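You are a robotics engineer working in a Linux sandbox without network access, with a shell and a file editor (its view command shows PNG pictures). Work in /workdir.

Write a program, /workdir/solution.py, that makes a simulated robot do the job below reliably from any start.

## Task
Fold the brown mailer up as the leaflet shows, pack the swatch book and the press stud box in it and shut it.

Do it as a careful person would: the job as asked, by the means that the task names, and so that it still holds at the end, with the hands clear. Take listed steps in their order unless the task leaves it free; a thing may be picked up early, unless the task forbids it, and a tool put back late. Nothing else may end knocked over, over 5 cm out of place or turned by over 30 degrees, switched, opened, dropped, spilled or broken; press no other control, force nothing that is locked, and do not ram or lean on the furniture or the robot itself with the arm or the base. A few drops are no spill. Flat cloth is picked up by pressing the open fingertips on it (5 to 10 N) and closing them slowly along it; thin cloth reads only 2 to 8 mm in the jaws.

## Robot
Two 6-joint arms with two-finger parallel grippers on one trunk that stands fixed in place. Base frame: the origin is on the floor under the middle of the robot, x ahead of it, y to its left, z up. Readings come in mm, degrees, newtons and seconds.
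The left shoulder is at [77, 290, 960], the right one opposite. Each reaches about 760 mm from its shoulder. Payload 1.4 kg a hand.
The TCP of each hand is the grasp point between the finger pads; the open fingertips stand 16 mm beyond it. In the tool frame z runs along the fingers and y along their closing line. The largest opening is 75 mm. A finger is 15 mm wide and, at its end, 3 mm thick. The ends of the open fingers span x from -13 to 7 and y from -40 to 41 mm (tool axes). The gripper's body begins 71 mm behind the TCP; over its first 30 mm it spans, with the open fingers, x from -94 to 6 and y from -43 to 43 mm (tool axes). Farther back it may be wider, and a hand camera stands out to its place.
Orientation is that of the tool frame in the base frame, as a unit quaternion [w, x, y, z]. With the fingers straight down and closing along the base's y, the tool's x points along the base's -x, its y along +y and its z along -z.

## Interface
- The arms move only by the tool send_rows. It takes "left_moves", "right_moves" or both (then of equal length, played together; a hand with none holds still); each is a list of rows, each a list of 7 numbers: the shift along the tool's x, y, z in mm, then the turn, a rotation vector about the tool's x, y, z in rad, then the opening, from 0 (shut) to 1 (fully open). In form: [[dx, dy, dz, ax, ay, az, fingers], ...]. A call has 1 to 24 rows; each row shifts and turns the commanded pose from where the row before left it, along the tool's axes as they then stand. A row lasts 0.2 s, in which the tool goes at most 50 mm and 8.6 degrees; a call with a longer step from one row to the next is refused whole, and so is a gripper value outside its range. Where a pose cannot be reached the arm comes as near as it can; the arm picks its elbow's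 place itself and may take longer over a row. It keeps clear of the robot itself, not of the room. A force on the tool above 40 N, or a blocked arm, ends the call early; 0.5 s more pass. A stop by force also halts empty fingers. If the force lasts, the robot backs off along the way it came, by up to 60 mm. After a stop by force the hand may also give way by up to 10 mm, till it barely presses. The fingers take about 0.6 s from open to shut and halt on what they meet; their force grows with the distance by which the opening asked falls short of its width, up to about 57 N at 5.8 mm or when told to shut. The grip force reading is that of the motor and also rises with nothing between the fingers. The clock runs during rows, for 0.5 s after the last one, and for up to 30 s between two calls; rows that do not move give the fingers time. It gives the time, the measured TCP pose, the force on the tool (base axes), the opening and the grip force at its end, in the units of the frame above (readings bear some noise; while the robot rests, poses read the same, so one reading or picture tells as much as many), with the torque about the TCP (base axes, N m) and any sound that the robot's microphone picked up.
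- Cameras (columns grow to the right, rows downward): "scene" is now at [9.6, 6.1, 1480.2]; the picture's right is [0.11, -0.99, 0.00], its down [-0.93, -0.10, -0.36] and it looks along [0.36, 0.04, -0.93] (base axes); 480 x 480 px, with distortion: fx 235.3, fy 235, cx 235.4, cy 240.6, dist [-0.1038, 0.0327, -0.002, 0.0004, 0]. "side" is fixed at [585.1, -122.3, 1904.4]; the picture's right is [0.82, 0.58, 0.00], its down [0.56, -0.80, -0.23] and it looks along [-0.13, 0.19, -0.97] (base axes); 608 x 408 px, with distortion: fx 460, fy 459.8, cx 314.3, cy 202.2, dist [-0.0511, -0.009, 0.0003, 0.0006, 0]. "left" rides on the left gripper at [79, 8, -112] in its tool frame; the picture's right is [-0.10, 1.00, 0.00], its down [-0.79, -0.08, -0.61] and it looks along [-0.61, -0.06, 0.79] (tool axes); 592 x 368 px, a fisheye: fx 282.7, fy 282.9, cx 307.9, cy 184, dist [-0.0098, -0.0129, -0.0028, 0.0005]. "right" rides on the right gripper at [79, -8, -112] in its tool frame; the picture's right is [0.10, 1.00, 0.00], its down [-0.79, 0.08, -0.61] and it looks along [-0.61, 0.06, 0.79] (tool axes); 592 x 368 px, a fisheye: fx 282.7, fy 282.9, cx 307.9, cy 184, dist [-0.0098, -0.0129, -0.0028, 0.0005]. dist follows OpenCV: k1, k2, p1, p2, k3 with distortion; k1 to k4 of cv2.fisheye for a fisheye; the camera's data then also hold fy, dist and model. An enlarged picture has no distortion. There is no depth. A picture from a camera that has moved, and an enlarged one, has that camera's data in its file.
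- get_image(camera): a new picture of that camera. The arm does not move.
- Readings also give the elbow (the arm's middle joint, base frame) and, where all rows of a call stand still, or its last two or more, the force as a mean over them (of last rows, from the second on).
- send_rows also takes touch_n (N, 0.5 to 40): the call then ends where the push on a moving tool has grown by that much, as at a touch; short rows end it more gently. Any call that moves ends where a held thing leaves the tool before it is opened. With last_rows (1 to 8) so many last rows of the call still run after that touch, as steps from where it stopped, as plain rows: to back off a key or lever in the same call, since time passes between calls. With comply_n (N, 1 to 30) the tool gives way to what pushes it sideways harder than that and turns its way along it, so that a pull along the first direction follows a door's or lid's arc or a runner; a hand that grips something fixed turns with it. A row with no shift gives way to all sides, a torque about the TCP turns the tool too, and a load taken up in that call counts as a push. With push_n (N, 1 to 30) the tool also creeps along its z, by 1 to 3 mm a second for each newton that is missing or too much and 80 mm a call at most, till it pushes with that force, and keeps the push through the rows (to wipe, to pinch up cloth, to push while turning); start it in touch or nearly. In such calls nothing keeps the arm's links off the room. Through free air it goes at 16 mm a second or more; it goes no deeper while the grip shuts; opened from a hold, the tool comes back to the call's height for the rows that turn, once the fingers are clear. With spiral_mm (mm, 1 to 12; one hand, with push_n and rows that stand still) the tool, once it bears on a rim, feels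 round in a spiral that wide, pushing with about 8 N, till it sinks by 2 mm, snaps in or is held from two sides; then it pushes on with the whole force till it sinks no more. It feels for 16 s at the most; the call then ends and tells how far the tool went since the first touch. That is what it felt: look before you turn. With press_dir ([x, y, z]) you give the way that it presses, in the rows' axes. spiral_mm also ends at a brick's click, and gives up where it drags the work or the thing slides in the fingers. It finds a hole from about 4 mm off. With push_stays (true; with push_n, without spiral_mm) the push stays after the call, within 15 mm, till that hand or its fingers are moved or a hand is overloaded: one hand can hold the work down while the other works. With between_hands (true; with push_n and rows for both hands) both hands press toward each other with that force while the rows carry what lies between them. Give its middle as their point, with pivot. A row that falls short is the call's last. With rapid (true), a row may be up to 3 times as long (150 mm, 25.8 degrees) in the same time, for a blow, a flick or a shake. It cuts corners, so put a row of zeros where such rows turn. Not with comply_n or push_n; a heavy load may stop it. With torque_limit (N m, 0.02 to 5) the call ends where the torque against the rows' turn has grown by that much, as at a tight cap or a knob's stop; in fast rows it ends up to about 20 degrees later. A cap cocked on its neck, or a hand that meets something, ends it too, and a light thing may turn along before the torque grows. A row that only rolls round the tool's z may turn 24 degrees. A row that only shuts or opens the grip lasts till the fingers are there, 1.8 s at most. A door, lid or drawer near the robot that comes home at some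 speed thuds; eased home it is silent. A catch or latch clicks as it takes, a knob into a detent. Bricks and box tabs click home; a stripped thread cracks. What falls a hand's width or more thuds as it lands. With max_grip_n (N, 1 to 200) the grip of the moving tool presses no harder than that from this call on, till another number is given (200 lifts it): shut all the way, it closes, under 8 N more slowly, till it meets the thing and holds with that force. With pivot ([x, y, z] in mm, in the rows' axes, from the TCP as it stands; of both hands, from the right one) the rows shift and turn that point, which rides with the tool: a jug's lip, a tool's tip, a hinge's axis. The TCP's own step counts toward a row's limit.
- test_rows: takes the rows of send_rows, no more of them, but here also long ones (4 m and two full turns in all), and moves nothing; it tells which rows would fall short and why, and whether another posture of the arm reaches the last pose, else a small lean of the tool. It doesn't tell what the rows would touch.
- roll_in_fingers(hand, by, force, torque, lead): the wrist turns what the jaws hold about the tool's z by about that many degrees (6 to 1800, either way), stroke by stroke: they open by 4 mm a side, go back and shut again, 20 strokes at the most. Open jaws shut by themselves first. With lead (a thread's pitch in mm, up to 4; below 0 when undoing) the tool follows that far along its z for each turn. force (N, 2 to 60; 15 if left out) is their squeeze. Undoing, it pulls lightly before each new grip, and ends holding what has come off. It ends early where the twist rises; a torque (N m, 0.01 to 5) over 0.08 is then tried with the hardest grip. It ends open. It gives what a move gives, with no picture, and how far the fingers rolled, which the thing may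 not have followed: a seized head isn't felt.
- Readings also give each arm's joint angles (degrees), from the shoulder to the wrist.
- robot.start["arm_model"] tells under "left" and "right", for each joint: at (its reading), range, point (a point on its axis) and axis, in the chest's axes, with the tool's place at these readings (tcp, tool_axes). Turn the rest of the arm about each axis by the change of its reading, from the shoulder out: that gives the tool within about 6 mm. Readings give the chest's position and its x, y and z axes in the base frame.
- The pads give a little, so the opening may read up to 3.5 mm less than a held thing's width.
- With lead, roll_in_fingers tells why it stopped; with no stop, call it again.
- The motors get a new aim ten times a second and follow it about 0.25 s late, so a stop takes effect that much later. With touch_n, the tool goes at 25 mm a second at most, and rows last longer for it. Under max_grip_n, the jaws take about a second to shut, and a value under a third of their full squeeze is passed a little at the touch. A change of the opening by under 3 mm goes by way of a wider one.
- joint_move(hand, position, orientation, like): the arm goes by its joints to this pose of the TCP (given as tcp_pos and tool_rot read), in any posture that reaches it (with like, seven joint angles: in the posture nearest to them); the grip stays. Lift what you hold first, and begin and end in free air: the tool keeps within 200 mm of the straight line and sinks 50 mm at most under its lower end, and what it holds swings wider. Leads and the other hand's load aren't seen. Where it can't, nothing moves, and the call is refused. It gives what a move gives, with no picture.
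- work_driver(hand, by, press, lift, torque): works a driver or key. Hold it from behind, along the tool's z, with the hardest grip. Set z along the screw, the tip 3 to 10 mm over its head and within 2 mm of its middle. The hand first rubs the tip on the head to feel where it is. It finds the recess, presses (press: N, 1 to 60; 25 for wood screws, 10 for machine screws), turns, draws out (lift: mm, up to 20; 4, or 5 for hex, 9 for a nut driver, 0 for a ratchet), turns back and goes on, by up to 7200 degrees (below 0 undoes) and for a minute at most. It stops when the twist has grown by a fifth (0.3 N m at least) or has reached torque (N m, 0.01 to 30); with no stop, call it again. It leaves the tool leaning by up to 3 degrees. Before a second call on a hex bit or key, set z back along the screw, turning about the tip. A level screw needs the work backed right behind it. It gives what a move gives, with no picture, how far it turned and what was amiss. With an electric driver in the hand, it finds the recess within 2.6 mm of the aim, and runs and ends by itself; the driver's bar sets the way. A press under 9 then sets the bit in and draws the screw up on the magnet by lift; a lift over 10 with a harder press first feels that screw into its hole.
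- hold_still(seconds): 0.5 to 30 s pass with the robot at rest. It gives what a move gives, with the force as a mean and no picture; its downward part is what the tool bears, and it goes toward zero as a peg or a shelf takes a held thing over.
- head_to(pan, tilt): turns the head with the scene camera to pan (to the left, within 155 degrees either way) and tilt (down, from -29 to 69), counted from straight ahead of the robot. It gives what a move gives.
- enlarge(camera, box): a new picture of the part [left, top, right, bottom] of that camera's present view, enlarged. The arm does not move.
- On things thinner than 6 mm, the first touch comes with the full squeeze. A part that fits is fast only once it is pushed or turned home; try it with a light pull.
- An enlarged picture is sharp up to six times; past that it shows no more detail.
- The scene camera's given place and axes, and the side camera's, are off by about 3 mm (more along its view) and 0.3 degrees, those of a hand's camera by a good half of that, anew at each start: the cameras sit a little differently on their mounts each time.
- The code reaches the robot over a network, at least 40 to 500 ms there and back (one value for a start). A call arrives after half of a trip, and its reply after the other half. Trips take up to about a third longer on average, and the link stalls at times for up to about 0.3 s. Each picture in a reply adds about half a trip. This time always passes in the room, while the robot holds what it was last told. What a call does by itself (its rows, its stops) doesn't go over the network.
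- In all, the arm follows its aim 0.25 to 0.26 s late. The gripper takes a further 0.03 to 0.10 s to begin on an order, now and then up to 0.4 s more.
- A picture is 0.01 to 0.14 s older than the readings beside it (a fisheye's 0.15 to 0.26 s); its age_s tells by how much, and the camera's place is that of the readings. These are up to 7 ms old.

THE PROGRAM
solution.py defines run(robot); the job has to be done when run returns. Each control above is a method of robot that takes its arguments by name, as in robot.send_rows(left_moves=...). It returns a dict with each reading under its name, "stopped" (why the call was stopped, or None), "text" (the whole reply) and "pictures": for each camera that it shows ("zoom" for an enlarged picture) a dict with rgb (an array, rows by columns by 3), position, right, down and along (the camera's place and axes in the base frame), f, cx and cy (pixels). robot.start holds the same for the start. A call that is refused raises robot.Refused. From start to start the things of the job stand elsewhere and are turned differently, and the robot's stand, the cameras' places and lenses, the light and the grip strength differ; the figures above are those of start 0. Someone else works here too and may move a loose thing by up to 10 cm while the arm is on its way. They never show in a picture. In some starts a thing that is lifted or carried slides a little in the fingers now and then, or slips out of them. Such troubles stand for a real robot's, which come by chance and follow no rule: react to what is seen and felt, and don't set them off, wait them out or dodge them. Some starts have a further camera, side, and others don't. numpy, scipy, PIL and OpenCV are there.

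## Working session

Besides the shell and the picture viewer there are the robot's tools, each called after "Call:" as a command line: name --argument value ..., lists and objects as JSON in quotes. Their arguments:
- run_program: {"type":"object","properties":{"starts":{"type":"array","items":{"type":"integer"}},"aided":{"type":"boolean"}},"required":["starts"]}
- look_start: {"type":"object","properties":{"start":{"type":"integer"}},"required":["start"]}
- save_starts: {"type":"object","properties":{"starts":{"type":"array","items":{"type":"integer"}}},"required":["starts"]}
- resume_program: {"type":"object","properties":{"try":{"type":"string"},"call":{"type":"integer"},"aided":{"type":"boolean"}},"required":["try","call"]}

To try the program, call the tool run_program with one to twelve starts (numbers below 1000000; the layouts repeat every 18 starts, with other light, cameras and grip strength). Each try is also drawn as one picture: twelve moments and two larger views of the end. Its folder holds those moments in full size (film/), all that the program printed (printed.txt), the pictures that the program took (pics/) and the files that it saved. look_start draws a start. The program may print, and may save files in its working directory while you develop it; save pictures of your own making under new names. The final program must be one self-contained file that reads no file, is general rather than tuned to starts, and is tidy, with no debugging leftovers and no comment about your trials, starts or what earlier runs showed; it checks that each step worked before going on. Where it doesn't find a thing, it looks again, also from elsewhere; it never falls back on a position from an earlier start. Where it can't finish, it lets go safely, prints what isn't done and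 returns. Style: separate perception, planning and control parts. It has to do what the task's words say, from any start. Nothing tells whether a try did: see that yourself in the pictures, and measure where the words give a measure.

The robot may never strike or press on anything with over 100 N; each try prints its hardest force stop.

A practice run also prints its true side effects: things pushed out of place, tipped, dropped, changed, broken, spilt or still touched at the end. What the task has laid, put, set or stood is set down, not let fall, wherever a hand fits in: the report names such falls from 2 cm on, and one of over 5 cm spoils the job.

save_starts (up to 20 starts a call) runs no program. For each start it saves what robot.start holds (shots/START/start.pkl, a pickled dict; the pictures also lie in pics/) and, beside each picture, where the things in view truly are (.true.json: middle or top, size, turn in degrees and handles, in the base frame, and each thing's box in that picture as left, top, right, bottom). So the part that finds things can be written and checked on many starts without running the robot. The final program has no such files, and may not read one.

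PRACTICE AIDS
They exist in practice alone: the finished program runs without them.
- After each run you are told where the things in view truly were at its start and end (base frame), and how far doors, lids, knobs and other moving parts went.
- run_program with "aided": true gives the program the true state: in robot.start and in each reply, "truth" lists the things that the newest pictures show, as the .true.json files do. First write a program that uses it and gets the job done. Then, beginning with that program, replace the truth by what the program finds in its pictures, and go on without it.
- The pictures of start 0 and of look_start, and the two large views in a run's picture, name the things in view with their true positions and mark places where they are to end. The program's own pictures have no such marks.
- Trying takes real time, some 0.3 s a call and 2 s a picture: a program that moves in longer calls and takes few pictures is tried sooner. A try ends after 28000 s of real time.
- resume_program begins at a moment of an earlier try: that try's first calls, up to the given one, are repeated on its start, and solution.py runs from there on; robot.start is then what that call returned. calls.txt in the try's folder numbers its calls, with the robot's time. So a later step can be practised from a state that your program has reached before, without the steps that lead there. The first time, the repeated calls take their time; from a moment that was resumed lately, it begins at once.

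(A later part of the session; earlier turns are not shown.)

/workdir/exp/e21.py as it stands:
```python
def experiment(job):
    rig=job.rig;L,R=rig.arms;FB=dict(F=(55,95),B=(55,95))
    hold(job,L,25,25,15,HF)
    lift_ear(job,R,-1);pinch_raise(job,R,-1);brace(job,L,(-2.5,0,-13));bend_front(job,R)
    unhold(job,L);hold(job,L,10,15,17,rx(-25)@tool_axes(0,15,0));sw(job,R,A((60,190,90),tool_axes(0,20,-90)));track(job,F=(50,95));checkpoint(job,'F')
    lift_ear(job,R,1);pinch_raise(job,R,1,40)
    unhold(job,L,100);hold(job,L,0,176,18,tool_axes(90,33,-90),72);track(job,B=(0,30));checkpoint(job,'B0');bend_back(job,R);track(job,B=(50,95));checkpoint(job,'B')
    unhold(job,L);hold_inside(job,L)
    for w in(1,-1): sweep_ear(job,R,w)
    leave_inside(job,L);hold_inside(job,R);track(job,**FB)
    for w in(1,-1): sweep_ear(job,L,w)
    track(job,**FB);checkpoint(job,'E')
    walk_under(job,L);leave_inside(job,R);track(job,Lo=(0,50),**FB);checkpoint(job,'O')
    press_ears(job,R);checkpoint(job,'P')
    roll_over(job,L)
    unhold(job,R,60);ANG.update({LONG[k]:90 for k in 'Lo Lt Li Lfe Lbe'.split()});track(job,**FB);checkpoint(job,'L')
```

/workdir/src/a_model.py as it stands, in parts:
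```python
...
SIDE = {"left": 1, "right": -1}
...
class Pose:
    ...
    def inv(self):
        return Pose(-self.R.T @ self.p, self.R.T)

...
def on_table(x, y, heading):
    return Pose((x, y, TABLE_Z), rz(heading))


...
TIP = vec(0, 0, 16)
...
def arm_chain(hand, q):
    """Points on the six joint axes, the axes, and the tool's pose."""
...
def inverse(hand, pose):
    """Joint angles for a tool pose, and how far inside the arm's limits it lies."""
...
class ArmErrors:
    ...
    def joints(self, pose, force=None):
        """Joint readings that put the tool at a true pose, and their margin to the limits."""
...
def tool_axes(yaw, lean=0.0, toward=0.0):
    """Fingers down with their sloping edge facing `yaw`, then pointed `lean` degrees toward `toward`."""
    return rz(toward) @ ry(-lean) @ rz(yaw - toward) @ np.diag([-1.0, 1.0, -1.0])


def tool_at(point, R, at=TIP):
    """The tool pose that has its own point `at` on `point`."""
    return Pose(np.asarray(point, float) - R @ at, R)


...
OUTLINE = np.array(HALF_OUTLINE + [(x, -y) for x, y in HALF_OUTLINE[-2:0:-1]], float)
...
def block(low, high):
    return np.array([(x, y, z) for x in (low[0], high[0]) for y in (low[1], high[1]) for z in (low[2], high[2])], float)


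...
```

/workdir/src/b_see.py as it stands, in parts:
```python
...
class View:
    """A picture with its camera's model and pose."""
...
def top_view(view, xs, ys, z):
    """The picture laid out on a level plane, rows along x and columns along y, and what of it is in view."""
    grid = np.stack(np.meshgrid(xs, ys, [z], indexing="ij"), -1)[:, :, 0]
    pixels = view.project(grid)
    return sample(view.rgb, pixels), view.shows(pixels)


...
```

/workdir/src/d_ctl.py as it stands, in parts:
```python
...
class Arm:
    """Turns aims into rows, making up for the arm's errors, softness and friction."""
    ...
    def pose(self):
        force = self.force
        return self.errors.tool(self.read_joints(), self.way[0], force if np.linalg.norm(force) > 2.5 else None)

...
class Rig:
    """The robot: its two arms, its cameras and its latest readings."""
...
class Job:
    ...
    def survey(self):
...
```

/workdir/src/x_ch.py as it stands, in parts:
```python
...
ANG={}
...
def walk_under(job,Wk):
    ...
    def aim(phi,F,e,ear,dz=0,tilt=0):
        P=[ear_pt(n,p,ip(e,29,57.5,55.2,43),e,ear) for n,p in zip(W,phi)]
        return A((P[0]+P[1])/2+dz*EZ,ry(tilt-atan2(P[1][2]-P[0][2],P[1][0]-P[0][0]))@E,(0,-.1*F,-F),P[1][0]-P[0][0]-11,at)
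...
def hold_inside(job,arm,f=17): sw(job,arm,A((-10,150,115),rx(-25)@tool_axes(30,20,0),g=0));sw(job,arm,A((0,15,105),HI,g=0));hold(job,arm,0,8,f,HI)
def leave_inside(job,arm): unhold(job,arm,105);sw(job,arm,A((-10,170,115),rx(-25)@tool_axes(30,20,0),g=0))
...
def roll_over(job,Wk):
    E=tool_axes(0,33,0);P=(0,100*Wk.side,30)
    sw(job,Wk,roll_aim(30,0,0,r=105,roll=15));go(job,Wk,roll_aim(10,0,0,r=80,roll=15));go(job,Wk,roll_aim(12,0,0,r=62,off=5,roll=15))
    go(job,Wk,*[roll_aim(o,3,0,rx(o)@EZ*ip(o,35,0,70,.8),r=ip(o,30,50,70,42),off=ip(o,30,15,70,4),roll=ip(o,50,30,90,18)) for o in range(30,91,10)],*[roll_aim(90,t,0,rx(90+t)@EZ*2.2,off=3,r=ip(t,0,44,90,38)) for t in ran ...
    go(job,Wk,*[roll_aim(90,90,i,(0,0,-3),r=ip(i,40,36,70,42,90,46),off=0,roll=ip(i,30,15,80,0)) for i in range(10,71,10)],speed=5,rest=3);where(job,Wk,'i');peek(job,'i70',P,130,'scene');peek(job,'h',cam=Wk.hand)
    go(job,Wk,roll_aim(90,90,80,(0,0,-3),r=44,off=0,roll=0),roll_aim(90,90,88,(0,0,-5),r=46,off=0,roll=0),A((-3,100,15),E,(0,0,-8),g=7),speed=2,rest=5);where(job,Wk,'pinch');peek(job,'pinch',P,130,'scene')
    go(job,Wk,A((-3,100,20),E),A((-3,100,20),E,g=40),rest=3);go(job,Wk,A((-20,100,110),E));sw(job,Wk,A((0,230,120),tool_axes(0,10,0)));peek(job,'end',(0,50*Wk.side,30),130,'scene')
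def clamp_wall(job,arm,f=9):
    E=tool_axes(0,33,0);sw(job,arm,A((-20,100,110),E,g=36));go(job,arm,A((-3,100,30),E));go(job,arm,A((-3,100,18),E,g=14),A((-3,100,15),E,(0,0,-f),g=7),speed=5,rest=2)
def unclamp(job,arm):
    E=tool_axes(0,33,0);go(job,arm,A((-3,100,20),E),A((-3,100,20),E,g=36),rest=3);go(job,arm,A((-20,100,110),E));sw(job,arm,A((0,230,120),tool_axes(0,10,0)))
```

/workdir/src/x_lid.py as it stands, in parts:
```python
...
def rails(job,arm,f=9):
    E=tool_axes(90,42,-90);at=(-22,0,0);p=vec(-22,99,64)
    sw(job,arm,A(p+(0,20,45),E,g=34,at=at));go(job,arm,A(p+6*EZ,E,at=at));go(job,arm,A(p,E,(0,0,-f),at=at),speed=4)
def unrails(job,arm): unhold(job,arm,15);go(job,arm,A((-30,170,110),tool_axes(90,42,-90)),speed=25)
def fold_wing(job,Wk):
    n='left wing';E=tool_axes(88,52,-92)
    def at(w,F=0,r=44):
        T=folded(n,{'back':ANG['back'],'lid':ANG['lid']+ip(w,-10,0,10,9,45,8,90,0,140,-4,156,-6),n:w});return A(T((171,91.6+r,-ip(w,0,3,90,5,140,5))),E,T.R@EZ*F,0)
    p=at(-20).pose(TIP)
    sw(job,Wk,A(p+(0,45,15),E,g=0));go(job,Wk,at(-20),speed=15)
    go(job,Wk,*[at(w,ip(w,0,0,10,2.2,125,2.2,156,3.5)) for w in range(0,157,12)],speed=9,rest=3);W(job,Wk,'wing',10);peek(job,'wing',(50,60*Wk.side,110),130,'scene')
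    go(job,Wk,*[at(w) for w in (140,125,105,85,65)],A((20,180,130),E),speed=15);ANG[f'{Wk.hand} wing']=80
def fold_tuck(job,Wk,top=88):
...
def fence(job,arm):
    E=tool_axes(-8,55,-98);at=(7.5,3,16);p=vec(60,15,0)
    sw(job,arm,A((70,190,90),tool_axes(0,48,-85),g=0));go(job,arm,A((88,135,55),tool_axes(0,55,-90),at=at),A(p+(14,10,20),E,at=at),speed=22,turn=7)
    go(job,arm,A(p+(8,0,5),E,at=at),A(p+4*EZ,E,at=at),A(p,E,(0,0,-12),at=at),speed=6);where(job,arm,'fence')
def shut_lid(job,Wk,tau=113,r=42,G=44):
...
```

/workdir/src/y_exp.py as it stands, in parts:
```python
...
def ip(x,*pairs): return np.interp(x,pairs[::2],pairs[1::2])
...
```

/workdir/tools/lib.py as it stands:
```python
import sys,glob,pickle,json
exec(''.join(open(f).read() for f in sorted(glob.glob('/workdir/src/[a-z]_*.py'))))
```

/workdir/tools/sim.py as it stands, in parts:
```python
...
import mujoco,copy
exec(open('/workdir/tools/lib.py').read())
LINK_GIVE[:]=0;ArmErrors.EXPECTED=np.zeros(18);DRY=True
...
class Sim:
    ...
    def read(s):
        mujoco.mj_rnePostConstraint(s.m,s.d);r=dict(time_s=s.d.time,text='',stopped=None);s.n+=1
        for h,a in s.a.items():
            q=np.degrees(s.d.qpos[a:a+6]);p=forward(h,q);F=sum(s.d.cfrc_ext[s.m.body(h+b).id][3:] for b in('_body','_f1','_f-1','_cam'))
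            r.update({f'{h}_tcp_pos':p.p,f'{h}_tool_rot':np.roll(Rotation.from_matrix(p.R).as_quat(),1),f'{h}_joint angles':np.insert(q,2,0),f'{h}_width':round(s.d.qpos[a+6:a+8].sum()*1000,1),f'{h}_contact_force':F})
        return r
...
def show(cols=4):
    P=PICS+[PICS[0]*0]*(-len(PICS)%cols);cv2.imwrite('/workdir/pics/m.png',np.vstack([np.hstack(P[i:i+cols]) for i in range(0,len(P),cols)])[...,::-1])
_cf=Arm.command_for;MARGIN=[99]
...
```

Call:
run_program --starts '[2,5,7,8,9,10,15,16]' --aided true

```text
start 2: the program ran to its end; ended at 6 s after 8 calls; force stops 0; side effects: none; picture: runs/045_start2/film.png
truly, at the start (base frame, mm): brown mailer middle [415.0, 211.0, 741.0], turned -69.0 degrees; swatch book middle [391.0, 497.0, 748.0], turned 119.0 degrees; brown mailer inside top [418.0, 213.0, 743.0], turned -69.0 degrees; press stud box middle [476.0, -161.0, 749.0], turned 99.0 degrees; brown mailer left front ear middle [287.0, 297.0, 741.0], turned to -0.0 degrees (shut 90.0, open 0.0); brown mailer left outer wall middle [366.0, 336.0, 741.0], turned to -0.0 degrees (shut 90.0, open 0.0); brown mailer left wall top middle [354.0, 368.0, 741.0], turned to 0.0 degrees (shut 90.0, open 0.0); brown mailer left inner wall middle [342.0, 399.0, 741.0], turned to 0.0 degrees (shut 90.0, open 0.0); brown mailer front wall middle [331.0, 179.0, 741.0], turned to 0.0 degrees (shut 90.0, open 0.0); brown mailer left back ear middle [452.0, 361.0, 741.0], turned to 0.0 degrees (shut 90.0, open 0.0); brown mailer back wall middle [498.0, 244.0, 741.0], turned to -0.0 degrees (shut 90.0, open 0.0); brown mailer right front ear middle [378.0, 62.0, 741.0], turned to -0.0 degrees (shut 90.0, open 0.0); brown mailer left lid wing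 middle [540.0, 382.0, 741.0], turned to 0.0 degrees (shut 90.0, open 0.0); brown mailer right outer wall middle [463.0, 86.0, 741.0], turned to -0.0 degrees (shut 90.0, open 0.0); brown mailer lid middle [580.0, 275.0, 741.0], turned to -0.0 degrees (shut 90.0, open 0.0); brown mailer right back ear middle [542.0, 125.0, 741.0], turned to 0.0 degrees (shut 90.0, open 0.0)
truly, at the end (base frame, mm): brown mailer middle [415.0, 211.0, 741.0], turned -69.0 degrees; swatch book middle [391.0, 497.0, 748.0], turned 119.0 degrees; brown mailer inside top [418.0, 213.0, 743.0], turned -69.0 degrees; press stud box middle [476.0, -161.0, 749.0], turned 99.0 degrees; brown mailer left inner wall middle [342.0, 399.0, 741.0], turned to 0.0 degrees (shut 90.0, open 0.0); brown mailer left front ear middle [287.0, 297.0, 741.0], turned to -0.0 degrees (shut 90.0, open 0.0); brown mailer left wall top middle [354.0, 368.0, 741.0], turned to 0.0 degrees (shut 90.0, open 0.0); brown mailer left outer wall middle [366.0, 336.0, 741.0], turned to -0.0 degrees (shut 90.0, open 0.0); brown mailer left back ear middle [452.0, 361.0, 741.0], turned to 0.0 degrees (shut 90.0, open 0.0); brown mailer front wall middle [331.0, 179.0, 741.0], turned to 0.0 degrees (shut 90.0, open 0.0); brown mailer left lid wing middle [540.0, 382.0, 741.0], turned to 0.0 degrees (shut 90.0, open 0.0); brown mailer back wall middle [498.0, 244.0, 741.0], turned to -0.0 degrees (shut 90.0, open 0.0)
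truly, parts that move: brown mailer left front ear turns from 90 (shut) to 0 (open) degrees: -0 at the start, -0 to -0 on the way, -0 at the end; brown mailer left outer wall turns from 90 (shut) to 0 (open) degrees: -0 at the start, -0 to -0 on the way, -0 at the end; brown mailer left wall top turns from 90 (shut) to 0 (open) degrees: 0 at the start, 0 to 0 on the way, 0 at the end; brown mailer left inner wall turns from 90 (shut) to 0 (open) degrees: 0 at the start, 0 to 0 on the way, 0 at the end; brown mailer front wall turns from 90 (shut) to 0 (open) degrees: 0 at the start, 0 to 0 on the way, 0 at the end; brown mailer left back ear turns from 90 (shut) to 0 (open) degrees: 0 at the start, 0 to 0 on the way, 0 at the end; brown mailer back wall turns from 90 (shut) to 0 (open) degrees: -0 at the start, -0 to -0 on the way, -0 at the end; brown mailer right front ear turns from 90 (shut) to 0 (open) degrees: -0 at the start, -0 to -0 on the way, -0 at the end

start 5: the program ran to its end; ended at 7 s after 8 calls; force stops 0; side effects: none; picture: runs/045_start5/film.png
truly, at the start (base frame, mm): brown mailer middle [456.0, 117.0, 741.0], turned -97.0 degrees; swatch book middle [532.0, 516.0, 748.0], turned 62.0 degrees; brown mailer inside top [460.0, 117.0, 743.0], turned -97.0 degrees; press stud box middle [630.0, -116.0, 749.0], turned 72.0 degrees; brown mailer right inner wall middle [433.0, -82.0, 741.0], turned to 0.0 degrees (shut 90.0, open 0.0); brown mailer left inner wall middle [479.0, 317.0, 741.0], turned to 0.0 degrees (shut 90.0, open 0.0); brown mailer right wall top middle [437.0, -49.0, 741.0], turned to 0.0 degrees (shut 90.0, open 0.0); brown mailer left front ear middle [383.0, 253.0, 741.0], turned to -0.0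 degrees (shut 90.0, open 0.0); brown mailer left wall top middle [475.0, 284.0, 741.0], turned to 0.0 degrees (shut 90.0, open 0.0)
truly, at the end (base frame, mm): brown mailer middle [456.0, 117.0, 741.0], turned -97.0 degrees; swatch book middle [532.0, 516.0, 748.0], turned 62.0 degrees; brown mailer inside top [460.0, 117.0, 743.0], turned -97.0 degrees; press stud box middle [630.0, -116.0, 749.0], turned 72.0 degrees; brown mailer left front ear middle [383.0, 253.0, 741.0], turned to -0.0 degrees (shut 90.0, open 0.0); brown mailer left inner wall middle [479.0, 317.0, 741.0], turned to 0.0 degrees (shut 90.0, open 0.0); brown mailer left wall top middle [475.0, 284.0, 741.0], turned to 0.0 degrees (shut 90.0, open 0.0); brown mailer left outer wall middle [471.0, 251.0, 741.0], turned to -0.0 degrees (shut 90.0, open 0.0); brown mailer front wall middle [367.0, 128.0, 741.0], turned to -0.0 degrees (shut 90.0, open 0.0)
truly, parts that move: brown mailer right inner wall turns from 90 (shut) to 0 (open) degrees: 0 at the start, 0 to 0 on the way, 0 at the end; brown mailer left inner wall turns from 90 (shut) to 0 (open) degrees: 0 at the start, 0 to 0 on the way, 0 at the end; brown mailer right wall top turns from 90 (shut) to 0 (open) degrees: 0 at the start, 0 to 0 on the way, 0 at the end; brown mailer left front ear turns from 90 (shut) to 0 (open) degrees: -0 at the start, -0 to -0 on the way, -0 at the end; brown mailer left wall top turns from 90 (shut) to 0 (open) degrees: 0 at the start, 0 to 0 on the way, 0 at the end; brown mailer left outer wall turns from 90 (shut) to 0 (open) degrees: -0 at the start, -0 to -0 on the way, -0 at the end; brown mailer front wall turns from 90 (shut) to 0 (open) degrees: -0 at the start, -0 to -0 on the way, -0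 at the end

start 7: the program ran to its end; ended at 6 s after 8 calls; force stops 0; side effects: none; picture: runs/045_start7/film.png
truly, at the start (base frame, mm): brown mailer middle [479.0, -136.0, 741.0], turned -58.0 degrees; swatch book middle [429.0, 239.0, 748.0], turned 146.0 degrees; brown mailer inside top [482.0, -134.0, 743.0], turned -58.0 degrees; press stud box middle [459.0, -430.0, 749.0], turned -15.0 degrees; brown mailer front wall middle [403.0, -184.0, 741.0], turned to 0.0 degrees (shut 90.0, open 0.0); brown mailer left front ear middle [337.0, -77.0, 741.0], turned to -0.0 degrees (shut 90.0, open 0.0); brown mailer right front ear middle [472.0, -290.0, 741.0], turned to -0.0 degrees (shut 90.0, open 0.0); brown mailer left outer wall middle [407.0, -23.0, 741.0], turned to -0.0 degrees (shut 90.0, open 0.0); brown mailer right outer wall middle [550.0, -250.0, 741.0], turned to -0.0 degrees (shut 90.0, open 0.0); brown mailer left wall top middle [389.0, 6.0, 741.0], turned to 0.0 degrees (shut 90.0, open 0.0); brown mailer right wall top middle [569.0, -278.0, 741.0], turned to 0.0 degrees (shut 90.0, open 0.0); brown mailer left inner wall middle [371.0, 34.0, 741.0], turned to 0.0 degrees (shut 90.0, open 0.0); brown mailer back wall middle [555.0, -88.0, 741.0], turned to -0.0 degrees (shut 90.0, open 0.0); brown mailer right inner wall middle [586.0, -306.0, 741.0], turned to 0.0 degrees (shut 90.0, open 0.0); brown mailer left back ear middle [486.0, 17.0, 741.0], turned to 0.0 degrees (shut 90.0, open 0.0); brown mailer right back ear middle [621.0, -196.0, 741.0], turned to 0.0 degrees (shut 90.0, open 0.0)
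truly, at the end (base frame, mm): brown mailer middle [479.0, -136.0, 741.0], turned -58.0 degrees; swatch book middle [429.0, 239.0, 748.0], turned 146.0 degrees; brown mailer inside top [482.0, -134.0, 743.0], turned -58.0 degrees; press stud box middle [459.0, -430.0, 749.0], turned -15.0 degrees; brown mailer right front ear middle [472.0, -290.0, 741.0], turned to -0.0 degrees (shut 90.0, open 0.0); brown mailer front wall middle [403.0, -184.0, 741.0], turned to 0.0 degrees (shut 90.0, open 0.0)
truly, parts that move: brown mailer front wall turns from 90 (shut) to 0 (open) degrees: 0 at the start, 0 to 0 on the way, 0 at the end; brown mailer left front ear turns from 90 (shut) to 0 (open) degrees: -0 at the start, -0 to -0 on the way, -0 at the end; brown mailer right front ear turns from 90 (shut) to 0 (open) degrees: -0 at the start, -0 to -0 on the way, -0 at the end; brown mailer left outer wall turns from 90 (shut) to 0 (open) degrees: -0 at the start, -0 to -0 on the way, -0 at the end; brown mailer right outer wall turns from 90 (shut) to 0 (open) degrees: -0 at the start, -0 to -0 on the way, -0 at the end; brown mailer left wall top turns from 90 (shut) to 0 (open) degrees: 0 at the start, 0 to 0 on the way, 0 at the end; brown mailer right wall top turns from 90 (shut) to 0 (open) degrees: 0 at the start, 0 to 0 on the way, 0 at the end; brown mailer left inner wall turns from 90 (shut) to 0 (open) degrees: 0 at the start, 0 to 0 on the way, 0 at the end

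start 8: the program ran to its end; ended at 10 s after 8 calls; force stops 0; side effects: none; picture: runs/045_start8/film.png
truly, at the start (base frame, mm): brown mailer middle [332.0, 136.0, 741.0], turned -100.0 degrees; swatch book middle [357.0, 505.0, 748.0], turned -29.0 degrees; brown mailer inside top [336.0, 135.0, 743.0], turned -100.0 degrees; press stud box middle [373.0, -166.0, 749.0], turned -59.0 degrees; brown mailer right wall top middle [304.0, -30.0, 741.0], turned to 0.0 degrees (shut 90.0, open 0.0); brown mailer right outer wall middle [310.0, 4.0, 741.0], turned to -0.0 degrees (shut 90.0, open 0.0); brown mailer right front ear middle [224.0, 26.0, 741.0], turned to -0.0 degrees (shut 90.0, open 0.0); brown mailer left front ear middle [266.0, 275.0, 741.0], turned to -0.0 degrees (shut 90.0, open 0.0); brown mailer right inner wall middle [299.0, -63.0, 741.0], turned to 0.0 degrees (shut 90.0, open 0.0); brown mailer left wall top middle [360.0, 301.0, 741.0], turned to 0.0 degrees (shut 90.0, open 0.0); brown mailer left inner wall middle [366.0, 334.0, 741.0], turned to 0.0 degrees (shut 90.0, open 0.0); brown mailer left outer wall middle [354.0, 268.0, 741.0], turned to -0.0 degrees (shut 90.0, open 0.0); brown mailer right back ear middle [398.0, -3.0, 741.0], turned to 0.0 degrees (shut 90.0, open 0.0); brown mailer front wall middle [244.0, 151.0, 741.0], turned to 0.0 degrees (shut 90.0, open 0.0); brown mailer left back ear middle [440.0, 246.0, 741.0], turned to 0.0 degrees (shut 90.0, open 0.0); brown mailer back wall middle [421.0, 121.0, 741.0], turned to -0.0 degrees (shut 90.0, open 0.0)
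truly, at the end (base frame, mm): brown mailer middle [332.0, 136.0, 741.0], turned -100.0 degrees; swatch book middle [357.0, 505.0, 748.0], turned -29.0 degrees; brown mailer inside top [336.0, 135.0, 743.0], turned -100.0 degrees; press stud box middle [373.0, -166.0, 749.0], turned -59.0 degrees; brown mailer left front ear middle [266.0, 275.0, 741.0], turned to -0.0 degrees (shut 90.0, open 0.0); brown mailer left inner wall middle [366.0, 334.0, 741.0], turned to 0.0 degrees (shut 90.0, open 0.0); brown mailer left wall top middle [360.0, 301.0, 741.0], turned to 0.0 degrees (shut 90.0, open 0.0); brown mailer left outer wall middle [354.0, 268.0, 741.0], turned to -0.0 degrees (shut 90.0, open 0.0); brown mailer front wall middle [244.0, 151.0, 741.0], turned to 0.0 degrees (shut 90.0, open 0.0); brown mailer left back ear middle [440.0, 246.0, 741.0], turned to 0.0 degrees (shut 90.0, open 0.0); mailer leaflet middle [620.0, 546.0, 873.0], turned -96.0 degrees; brown mailer back wall middle [421.0, 121.0, 741.0], turned to -0.0 degrees (shut 90.0, open 0.0)
truly, parts that move: brown mailer right wall top turns from 90 (shut) to 0 (open) degrees: 0 at the start, 0 to 0 on the way, 0 at the end; brown mailer right outer wall turns from 90 (shut) to 0 (open) degrees: -0 at the start, -0 to -0 on the way, -0 at the end; brown mailer right front ear turns from 90 (shut) to 0 (open) degrees: -0 at the start, -0 to -0 on the way, -0 at the end; brown mailer left front ear turns from 90 (shut) to 0 (open) degrees: -0 at the start, -0 to -0 on the way, -0 at the end; brown mailer right inner wall turns from 90 (shut) to 0 (open) degrees: 0 at the start, 0 to 0 on the way, 0 at the end; brown mailer left wall top turns from 90 (shut) to 0 (open) degrees: 0 at the start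, 0 to 0 on the way, 0 at the end; brown mailer left inner wall turns from 90 (shut) to 0 (open) degrees: 0 at the start, 0 to 0 on the way, 0 at the end; brown mailer left outer wall turns from 90 (shut) to 0 (open) degrees: -0 at the start, -0 to -0 on the way, -0 at the end

start 9: the program ran to its end; ended at 7 s after 8 calls; force stops 0; side effects: none; picture: runs/045_start9/film.png
truly, at the start (base frame, mm): brown mailer middle [299.0, 81.0, 741.0], turned -103.0 degrees; swatch book middle [353.0, 396.0, 748.0], turned -120.0 degrees; brown mailer inside top [303.0, 80.0, 743.0], turned -103.0 degrees; press stud box middle [409.0, -326.0, 749.0], turned 104.0 degrees; brown mailer left wall top middle [336.0, 245.0, 741.0], turned to 0.0 degrees (shut 90.0, open 0.0); brown mailer left outer wall middle [328.0, 212.0, 741.0], turned to -0.0 degrees (shut 90.0, open 0.0); brown mailer left inner wall middle [343.0, 277.0, 741.0], turned to 0.0 degrees (shut 90.0, open 0.0); brown mailer left front ear middle [241.0, 223.0, 741.0], turned to -0.0 degrees (shut 90.0, open 0.0); brown mailer left back ear middle [413.0, 185.0, 741.0], turned to 0.0 degrees (shut 90.0, open 0.0); brown mailer front wall middle [212.0, 100.0, 741.0], turned to 0.0 degrees (shut 90.0, open 0.0); brown mailer back wall middle [387.0, 61.0, 741.0], turned to -0.0 degrees (shut 90.0, open 0.0); brown mailer left lid wing middle [498.0, 154.0, 741.0], turned to 0.0 degrees (shut 90.0, open 0.0); brown mailer lid middle [472.0, 42.0, 741.0], turned to -0.0 degrees (shut 90.0, open 0.0); mailer leaflet middle [599.0, 417.0, 873.0], turned -92.0 degrees; brown mailer right front ear middle [186.0, -23.0, 741.0], turned to -0.0 degrees (shut 90.0, open 0.0); brown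 mailer right outer wall middle [270.0, -50.0, 741.0], turned to -0.0 degrees (shut 90.0, open 0.0)
truly, at the end (base frame, mm): brown mailer middle [299.0, 81.0, 741.0], turned -103.0 degrees; swatch book middle [353.0, 396.0, 748.0], turned -120.0 degrees; brown mailer inside top [303.0, 80.0, 743.0], turned -103.0 degrees; press stud box middle [409.0, -326.0, 749.0], turned 104.0 degrees; brown mailer left inner wall middle [343.0, 277.0, 741.0], turned to 0.0 degrees (shut 90.0, open 0.0); brown mailer left front ear middle [241.0, 223.0, 741.0], turned to -0.0 degrees (shut 90.0, open 0.0); brown mailer left wall top middle [336.0, 245.0, 741.0], turned to 0.0 degrees (shut 90.0, open 0.0); brown mailer left outer wall middle [328.0, 212.0, 741.0], turned to -0.0 degrees (shut 90.0, open 0.0); brown mailer left back ear middle [413.0, 185.0, 741.0], turned to 0.0 degrees (shut 90.0, open 0.0); brown mailer right inner wall middle [255.0, -115.0, 741.0], turned to 0.0 degrees (shut 90.0, open 0.0); mailer leaflet middle [599.0, 417.0, 873.0], turned -92.0 degrees; brown mailer front wall middle [212.0, 100.0, 741.0], turned to 0.0 degrees (shut 90.0, open 0.0); brown mailer right wall top middle [263.0, -83.0, 741.0], turned to 0.0 degrees (shut 90.0, open 0.0)
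truly, parts that move: brown mailer left wall top turns from 90 (shut) to 0 (open) degrees: 0 at the start, 0 to 0 on the way, 0 at the end; brown mailer left outer wall turns from 90 (shut) to 0 (open) degrees: -0 at the start, -0 to -0 on the way, -0 at the end; brown mailer left inner wall turns from 90 (shut) to 0 (open) degrees: 0 at the start, 0 to 0 on the way, 0 at the end; brown mailer left front ear turns from 90 (shut) to 0 (open) degrees: -0 at the start, -0 to -0 on the way, -0 at the end; brown mailer left back ear turns from 90 (shut) to 0 (open) degrees: 0 at the start, 0 to 0 on the way, 0 at the end; brown mailer front wall turns from 90 (shut) to 0 (open) degrees: 0 at the start, 0 to 0 on the way, 0 at the end; brown mailer back wall turns from 90 (shut) to 0 (open) degrees: -0 at the start, -0 to -0 on the way, -0 at the end; brown mailer left lid wing turns from 90 (shut) to 0 (open) degrees: 0 at the start, 0 to 0 on the way, 0 at the end

start 10: the program ran to its end; ended at 7 s after 8 calls; force stops 0; side effects: none; picture: runs/045_start10/film.png
truly, at the start (base frame, mm): brown mailer middle [390.0, -3.0, 741.0], turned 59.0 degrees; swatch book middle [303.0, 355.0, 748.0], turned 80.0 degrees; brown mailer inside top [387.0, -1.0, 743.0], turned 59.0 degrees; press stud box middle [442.0, -241.0, 749.0], turned 157.0 degrees; brown mailer right lid wing middle [295.0, 186.0, 741.0], turned to 0.0 degrees (shut 90.0, open 0.0); brown mailer right back ear middle [379.0, 150.0, 741.0], turned to 0.0 degrees (shut 90.0, open 0.0); brown mailer lid middle [238.0, 88.0, 741.0], turned to -0.0 degrees (shut 90.0, open 0.0); brown mailer back wall middle [313.0, 43.0, 741.0], turned to -0.0 degrees (shut 90.0, open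 0.0); brown mailer tuck flap middle [165.0, 131.0, 741.0], turned to -0.0 degrees (shut 90.0, open 0.0); brown mailer right outer wall middle [459.0, 112.0, 741.0], turned to -0.0 degrees (shut 90.0, open 0.0); brown mailer right wall top middle [476.0, 141.0, 741.0], turned to 0.0 degrees (shut 90.0, open 0.0); brown mailer right inner wall middle [493.0, 170.0, 741.0], turned to 0.0 degrees (shut 90.0, open 0.0); brown mailer left lid wing middle [178.0, -10.0, 741.0], turned to 0.0 degrees (shut 90.0, open 0.0); brown mailer left back ear middle [250.0, -66.0, 741.0], turned to 0.0 degrees (shut 90.0, open 0.0); brown mailer right front ear middle [530.0, 60.0, 741.0], turned to -0.0 degrees (shut 90.0, open 0.0); brown mailer front wall middle [467.0, -49.0, 741.0], turned to 0.0 degrees (shut 90.0, open 0.0)
truly, at the end (base frame, mm): brown mailer middle [390.0, -3.0, 741.0], turned 59.0 degrees; swatch book middle [303.0, 355.0, 748.0], turned 80.0 degrees; brown mailer inside top [387.0, -1.0, 743.0], turned 59.0 degrees; press stud box middle [442.0, -241.0, 749.0], turned 157.0 degrees; brown mailer right lid wing middle [295.0, 186.0, 741.0], turned to 0.0 degrees (shut 90.0, open 0.0); brown mailer left inner wall middle [287.0, -176.0, 741.0], turned to 0.0 degrees (shut 90.0, open 0.0); brown mailer left wall top middle [304.0, -147.0, 741.0], turned to 0.0 degrees (shut 90.0, open 0.0); brown mailer tuck flap middle [165.0, 131.0, 741.0], turned to -0.0 degrees (shut 90.0, open 0.0); brown mailer left outer wall middle [322.0, -118.0, 741.0], turned to -0.0 degrees (shut 90.0, open 0.0); brown mailer right back ear middle [379.0, 150.0, 741.0], turned to 0.0 degrees (shut 90.0, open 0.0); brown mailer left front ear middle [401.0, -157.0, 741.0],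 turned to -0.0 degrees (shut 90.0, open 0.0); brown mailer lid middle [238.0, 88.0, 741.0], turned to -0.0 degrees (shut 90.0, open 0.0); brown mailer left back ear middle [250.0, -66.0, 741.0], turned to 0.0 degrees (shut 90.0, open 0.0)
truly, parts that move: brown mailer right lid wing turns from 90 (shut) to 0 (open) degrees: 0 at the start, 0 to 0 on the way, 0 at the end; brown mailer right back ear turns from 90 (shut) to 0 (open) degrees: 0 at the start, 0 to 0 on the way, 0 at the end; brown mailer lid turns from 90 (shut) to 0 (open) degrees: -0 at the start, -0 to -0 on the way, -0 at the end; brown mailer back wall turns from 90 (shut) to 0 (open) degrees: -0 at the start, -0 to -0 on the way, -0 at the end; brown mailer tuck flap turns from 90 (shut) to 0 (open) degrees: -0 at the start, -0 to -0 on the way, -0 at the end; brown mailer right outer wall turns from 90 (shut) to 0 (open) degrees: -0 at the start, -0 to -0 on the way, -0 at the end; brown mailer right wall top turns from 90 (shut) to 0 (open) degrees: 0 at the start, 0 to 0 on the way, 0 at the end; brown mailer right inner wall turns from 90 (shut) to 0 (open) degrees: 0 at the start, 0 to 0 on the way, 0 at the end

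start 15: the program ran to its end; ended at 7 s after 8 calls; force stops 0; side effects: none; picture: runs/045_start15/film.png
truly, at the start (base frame, mm): brown mailer middle [317.0, 162.0, 741.0], turned -80.0 degrees; swatch book middle [387.0, 491.0, 748.0], turned -84.0 degrees; brown mailer inside top [321.0, 163.0, 743.0], turned -80.0 degrees; press stud box middle [477.0, -104.0, 749.0], turned 98.0 degrees; brown mailer left outer wall middle [294.0, 294.0, 741.0], turned to -0.0 degrees (shut 90.0, open 0.0); brown mailer left wall top middle [288.0, 327.0, 741.0], turned to 0.0 degrees (shut 90.0, open 0.0); brown mailer left inner wall middle [283.0, 360.0, 741.0], turned to 0.0 degrees (shut 90.0, open 0.0); brown mailer left back ear middle [382.0, 301.0, 741.0], turned to 0.0 degrees (shut 90.0, open 0.0); brown mailer left front ear middle [209.0, 271.0, 741.0], turned to -0.0 degrees (shut 90.0, open 0.0); brown mailer left lid wing middle [473.0, 305.0, 741.0], turned to 0.0 degrees (shut 90.0, open 0.0); brown mailer back wall middle [406.0, 177.0, 741.0], turned to -0.0 degrees (shut 90.0, open 0.0); brown mailer front wall middle [229.0, 147.0, 741.0], turned to 0.0 degrees (shut 90.0, open 0.0); brown mailer lid middle [492.0, 192.0, 741.0], turned to -0.0 degrees (shut 90.0, open 0.0); brown mailer tuck flap middle [575.0, 207.0, 741.0], turned to -0.0 degrees (shut 90.0, open 0.0); brown mailer right back ear middle [426.0, 53.0, 741.0], turned to 0.0 degrees (shut 90.0, open 0.0); brown mailer right outer wall middle [340.0, 30.0, 741.0], turned to -0.0 degrees (shut 90.0, open 0.0)
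truly, at the end (base frame, mm): brown mailer middle [317.0, 162.0, 741.0], turned -80.0 degrees; swatch book middle [387.0, 491.0, 748.0], turned -84.0 degrees; brown mailer inside top [321.0, 163.0, 743.0], turned -80.0 degrees; press stud box middle [477.0, -104.0, 749.0], turned 98.0 degrees; brown mailer left inner wall middle [283.0, 360.0, 741.0], turned to 0.0 degrees (shut 90.0, open 0.0); brown mailer left wall top middle [288.0, 327.0, 741.0], turned to 0.0 degrees (shut 90.0, open 0.0); brown mailer left front ear middle [209.0, 271.0, 741.0], turned to -0.0 degrees (shut 90.0, open 0.0); brown mailer left outer wall middle [294.0, 294.0, 741.0], turned to -0.0 degrees (shut 90.0, open 0.0); brown mailer left back ear middle [382.0, 301.0, 741.0], turned to 0.0 degrees (shut 90.0, open 0.0); brown mailer front wall middle [229.0, 147.0, 741.0], turned to 0.0 degrees (shut 90.0, open 0.0); brown mailer left lid wing middle [473.0, 305.0, 741.0], turned to 0.0 degrees (shut 90.0, open 0.0); mailer leaflet middle [574.0, 543.0, 873.0], turned -79.0 degrees; brown mailer back wall middle [406.0, 177.0, 741.0], turned to -0.0 degrees (shut 90.0, open 0.0)
truly, parts that move: brown mailer left outer wall turns from 90 (shut) to 0 (open) degrees: -0 at the start, -0 to -0 on the way, -0 at the end; brown mailer left wall top turns from 90 (shut) to 0 (open) degrees: 0 at the start, 0 to 0 on the way, 0 at the end; brown mailer left inner wall turns from 90 (shut) to 0 (open) degrees: 0 at the start, 0 to 0 on the way, 0 at the end; brown mailer left back ear turns from 90 (shut) to 0 (open) degrees: 0 at the start, 0 to 0 on the way, 0 at the end; brown mailer left front ear turns from 90 (shut) to 0 (open) degrees: -0 at the start, -0 to -0 on the way, -0 at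 the end; brown mailer left lid wing turns from 90 (shut) to 0 (open) degrees: 0 at the start, 0 to 0 on the way, 0 at the end; brown mailer back wall turns from 90 (shut) to 0 (open) degrees: -0 at the start, -0 to -0 on the way, -0 at the end; brown mailer front wall turns from 90 (shut) to 0 (open) degrees: 0 at the start, 0 to 0 on the way, 0 at the end

start 16: the program ran to its end; ended at 7 s after 8 calls; force stops 0; side effects: none; picture: runs/045_start16/film.png
truly, at the start (base frame, mm): brown mailer middle [442.0, -33.0, 741.0], turned -18.0 degrees; swatch book middle [366.0, 463.0, 748.0], turned -75.0 degrees; brown mailer inside top [444.0, -29.0, 743.0], turned -18.0 degrees; press stud box middle [308.0, -236.0, 749.0], turned 83.0 degrees; brown mailer left lid wing middle [388.0, 172.0, 741.0], turned to 0.0 degrees (shut 90.0, open 0.0); brown mailer left back ear middle [349.0, 89.0, 741.0], turned to 0.0 degrees (shut 90.0, open 0.0); brown mailer left front ear middle [295.0, -78.0, 741.0], turned to -0.0 degrees (shut 90.0, open 0.0); brown mailer front wall middle [415.0, -118.0, 741.0], turned to 0.0 degrees (shut 90.0, open 0.0); brown mailer left outer wall middle [315.0, 8.0, 741.0], turned to -0.0 degrees (shut 90.0, open 0.0); brown mailer lid middle [497.0, 136.0, 741.0], turned to -0.0 degrees (shut 90.0, open 0.0); brown mailer tuck flap middle [522.0, 216.0, 741.0], turned to -0.0 degrees (shut 90.0, open 0.0); brown mailer left wall top middle [282.0, 18.0, 741.0], turned to 0.0 degrees (shut 90.0, open 0.0); brown mailer left inner wall middle [251.0, 28.0, 741.0], turned to 0.0 degrees (shut 90.0, open 0.0); brown mailer back wall middle [470.0, 52.0, 741.0], turned to -0.0 degrees (shut 90.0, open 0.0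); brown mailer right front ear middle [535.0, -156.0, 741.0], turned to -0.0 degrees (shut 90.0, open 0.0); brown mailer right outer wall middle [570.0, -74.0, 741.0], turned to -0.0 degrees (shut 90.0, open 0.0)
truly, at the end (base frame, mm): brown mailer middle [442.0, -33.0, 741.0], turned -18.0 degrees; swatch book middle [366.0, 463.0, 748.0], turned -75.0 degrees; brown mailer inside top [444.0, -29.0, 743.0], turned -18.0 degrees; press stud box middle [308.0, -236.0, 749.0], turned 83.0 degrees; brown mailer left lid wing middle [388.0, 172.0, 741.0], turned to 0.0 degrees (shut 90.0, open 0.0); brown mailer left front ear middle [295.0, -78.0, 741.0], turned to -0.0 degrees (shut 90.0, open 0.0); brown mailer left back ear middle [349.0, 89.0, 741.0], turned to 0.0 degrees (shut 90.0, open 0.0); brown mailer tuck flap middle [522.0, 216.0, 741.0], turned to -0.0 degrees (shut 90.0, open 0.0); brown mailer front wall middle [415.0, -118.0, 741.0], turned to 0.0 degrees (shut 90.0, open 0.0); mailer leaflet middle [640.0, 462.0, 873.0], turned -86.0 degrees
truly, parts that move: brown mailer left lid wing turns from 90 (shut) to 0 (open) degrees: 0 at the start, 0 to 0 on the way, 0 at the end; brown mailer left back ear turns from 90 (shut) to 0 (open) degrees: 0 at the start, 0 to 0 on the way, 0 at the end; brown mailer left front ear turns from 90 (shut) to 0 (open) degrees: -0 at the start, -0 to -0 on the way, -0 at the end; brown mailer front wall turns from 90 (shut) to 0 (open) degrees: 0 at the start, 0 to 0 on the way, 0 at the end; brown mailer left outer wall turns from 90 (shut) to 0 (open) degrees: -0 at the start, -0 to -0 on the way, -0 at the end; brown mailer lid turns from 90 (shut) to 0 (open) degrees: -0 at the start, -0 to -0 on the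 way, -0 at the end; brown mailer tuck flap turns from 90 (shut) to 0 (open) degrees: -0 at the start, -0 to -0 on the way, -0 at the end; brown mailer left wall top turns from 90 (shut) to 0 (open) degrees: 0 at the start, 0 to 0 on the way, 0 at the end
```

```bash
cd /workdir && cat > /tmp/t.py <<'E'
exec(open('/workdir/tools/lib.py').read())
P=[]
for f in sorted(glob.glob('runs/*/survey.pkl')):
    D=pickle.load(open(f,'rb'));v=View(D['table']);t=D['truth'].get('mailer leaflet');print(f,v.rgb.shape,t and (t['centre'],t['yaw'],t['size']))
    xs,ys=np.arange(1000,100,-3.),np.arange(800,-610,-3.);im,ok=top_view(v,xs,ys,740);im=np.uint8(im*ok[...,None]).copy()
    for x in range(200,1000,100): im[int((1000-x)/3),::4]=(255,255,0)
    for y in range(-600,800,100): im[::4,int((800-y)/3)]=(255,255,0) if y else (255,0,0)
    P.append(cv2.putText(im,f[9:16],(3,14),0,.5,(255,0,0)))
cv2.imwrite('pics/m.png',np.vstack([np.hstack(P[:4]),np.hstack(P[4:])])[...,::-1])
E
python /tmp/t.py
```

```text
runs/045_start10/survey.pkl (480, 480, 3) None
runs/045_start15/survey.pkl (480, 480, 3) ([574.0, 543.0, 873.0], -79.0, [420.0, 193.0, 265.0])
runs/045_start16/survey.pkl (480, 480, 3) ([640.0, 462.0, 873.0], -86.0, [420.0, 193.0, 265.0])
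runs/045_start2/survey.pkl (480, 480, 3) None
runs/045_start5/survey.pkl (480, 480, 3) None
runs/045_start7/survey.pkl (480, 480, 3) None
runs/045_start8/survey.pkl (480, 480, 3) ([620.0, 546.0, 873.0], -96.0, [420.0, 193.0, 265.0])
runs/045_start9/survey.pkl (480, 480, 3) ([599.0, 417.0, 873.0], -92.0, [420.0, 193.0, 265.0])
```

View /workdir/pics/m.png

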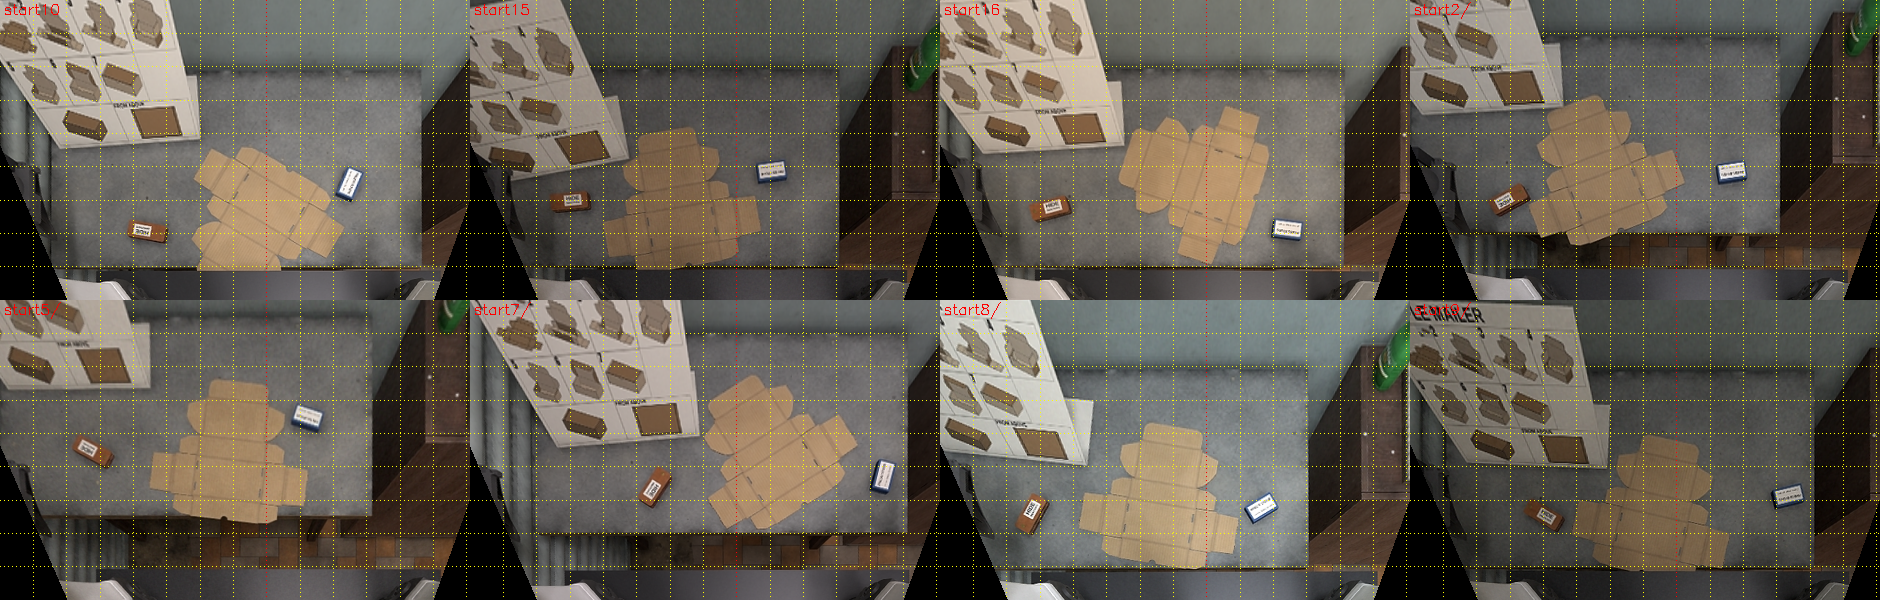

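```bash
cd /workdir
cat > /tmp/z.py <<'E'
exec(open('/workdir/tools/lib.py').read())
DRY=True;peek=where=say=checkpoint=lambda *a,**k:0
def track(job,**k):
    if 'Lo' in k: ANG.update(front=76,back=76)
class Fake:
    def __init__(s):
        s.start={'text':'','stopped':None}
        for h in SIDE:
            p=tool_at((270,390*SIDE[h],940),tool_axes(0));s.start.update({h+'_tcp_pos':p.p,h+'_tool_rot':[0,0,1,0],h+'_joint angles':np.insert(inverse(h,p)[0],2,0),h+'_width':0,h+'_contact_force':[0,0,0]})
    def __getattr__(s,n): return lambda **k:s.start
REC=[];import inspect
def jf(s,aim):
    q,m=s.errors.joints(aim.pose);f=sys._getframe()
    while f.f_back.f_code.co_name not in('experiment','seq','<module>'): f=f.f_back
    REC.append((s.hand[0]+':'+f.f_code.co_name,aim.pose,aim.opening or s.aim.opening,m,s.hand));return q
Arm.joints_for=jf;Rig.send=lambda *a:0;Arm.tip=property(lambda s:s.aim.pose(TIP))
exec(open('exp/e21.py').read())
def seq(b):
    REC.clear();ANG.clear();job=Job(Fake());job.box=on_table(*b);L,R=job.rig.arms;experiment(job)
    hold_inside(job,L);walk_under(job,R);leave_inside(job,L);clamp_wall(job,L);roll_over(job,R);unclamp(job,L);ANG.update(back=91,lid=0)
    rails(job,R);fold_wing(job,L);unrails(job,R);rails(job,L);fold_wing(job,R);fold_tuck(job,R);unrails(job,L);fence(job,R);shut_lid(job,L);return job
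def pts(hand,pose,g):
    P=[(x0+(7.5-x0)*u,k*(g/2+th*v),z) for z in np.linspace(16,-71,12) for x0,th in[(ip(-z,-16,-7.5,55,-85),ip(-z,-16,3,18,7,55,22))] for u in np.linspace(0,1,6) for v in(0,1) for k in(1,-1)]
    P=np.r_[P,block((-97,-50,-101),(7,50,-60)),block((68,-25,-138),(100,25,-102))];J,ax,_=arm_chain(hand,inverse(hand,pose)[0])
    C=np.r_[np.linspace(J[4]+75*SIDE[hand]*ax[4],J[4],4),np.linspace(J[4],J[3],3),np.linspace(J[3],J[2],6)];return pose(P),C
if __name__=='__main__':
  for b in((395,0,0),(395,40,0),(395,80,0),(410,0,0),(410,50,0),(410,50,-5),(395,-60,0),(395,-100,0),(380,0,0),(380,-50,0)):
    seq(b);M={}
    for n,p,g,m,h in REC: M[n]=min(M.get(n,99),round(m))
    print(b,{k:v for k,v in M.items() if v<3})
  job=seq((395,0,0));im=np.full((520,760,3),255,np.uint8);px=lambda P:np.int32(np.c_[380-P[:,1],330-P[:,0]])
  cv2.polylines(im,[px(OUTLINE)],True,(0,0,0));W_=[]
  for n,p,g,m,h in REC:
    P,C=pts(h,p,g);P=job.box.inv()(P);C=job.box.inv()(C)
    if h=='left': W_+=[np.c_[P,0*P[:,0]],np.c_[C,0*C[:,0]+38]]
    for u,v in px(P[P[:,2]<27]): cv2.circle(im,(u,v),1,(0,0,255),-1)
  W_=np.vstack(W_)
  for xf in(90,110,130,150,170,200,240,300):
    k=W_[:,0]+W_[:,3]*1.1-.5*W_[:,2]>xf;print('leaflet foot X',xf,'needs Y >',(W_[k,1]+W_[k,3]).max().round() if k.any() else None,end='; ')
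  for a in range(-300,301,100): im[::5,380-a]=0;im[min(330-a,519),::5]=0
  cv2.imwrite('pics/m.png',im)
E
python /tmp/z.py
```

```text
(395, 0, 0) {'r:fold_tuck': 0}
(395, 40, 0) {'r:rails': 2, 'r:unrails': 2, 'r:fold_tuck': 2}
(395, 80, 0) {'r:lift_ear': -7, 'r:pinch_raise': -2, 'r:sweep_ear': 0, 'r:press_ears': -4, 'r:unhold': -4, 'r:walk_under': 0, 'r:rails': -5, 'r:unrails': -5, 'r:fold_wing': -3, 'r:fold_tuck': -2}
(410, 0, 0) {'r:fold_tuck': 2}
(410, 50, 0) {'r:lift_ear': -6, 'r:pinch_raise': -2, 'r:rails': 1, 'r:unrails': 1}
(410, 50, -5) {'l:hold': -1, 'r:lift_ear': -6, 'l:unhold': -1, 'r:sweep_ear': -1, 'r:press_ears': -5, 'r:unhold': -5, 'r:walk_under': -1, 'r:rails': -7, 'r:unrails': -7, 'r:fold_wing': -4, 'r:fold_tuck': -3}
(395, -60, 0) {'l:fold_wing': 1, 'l:rails': -2, 'r:fold_tuck': -1, 'l:unrails': -2}
(395, -100, 0) {'l:sweep_ear': -3, 'l:walk_under': -1, 'l:fold_wing': -6, 'l:rails': -9, 'r:fold_tuck': 0, 'l:unrails': -9}
(380, 0, 0) {'r:fold_tuck': -3}
(380, -50, 0) {'l:fold_wing': 2, 'l:rails': -1, 'r:fold_tuck': -4, 'l:unrails': -1}
leaflet foot X 90 needs Y > 393.0; leaflet foot X 110 needs Y > 298.0; leaflet foot X 130 needs Y > 176.0; leaflet foot X 150 needs Y > 154.0; leaflet foot X 170 needs Y > 145.0; leaflet foot X 200 needs Y > None; leaflet foot X 240 needs Y > None; leaflet foot X 300 needs Y > None; 
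```

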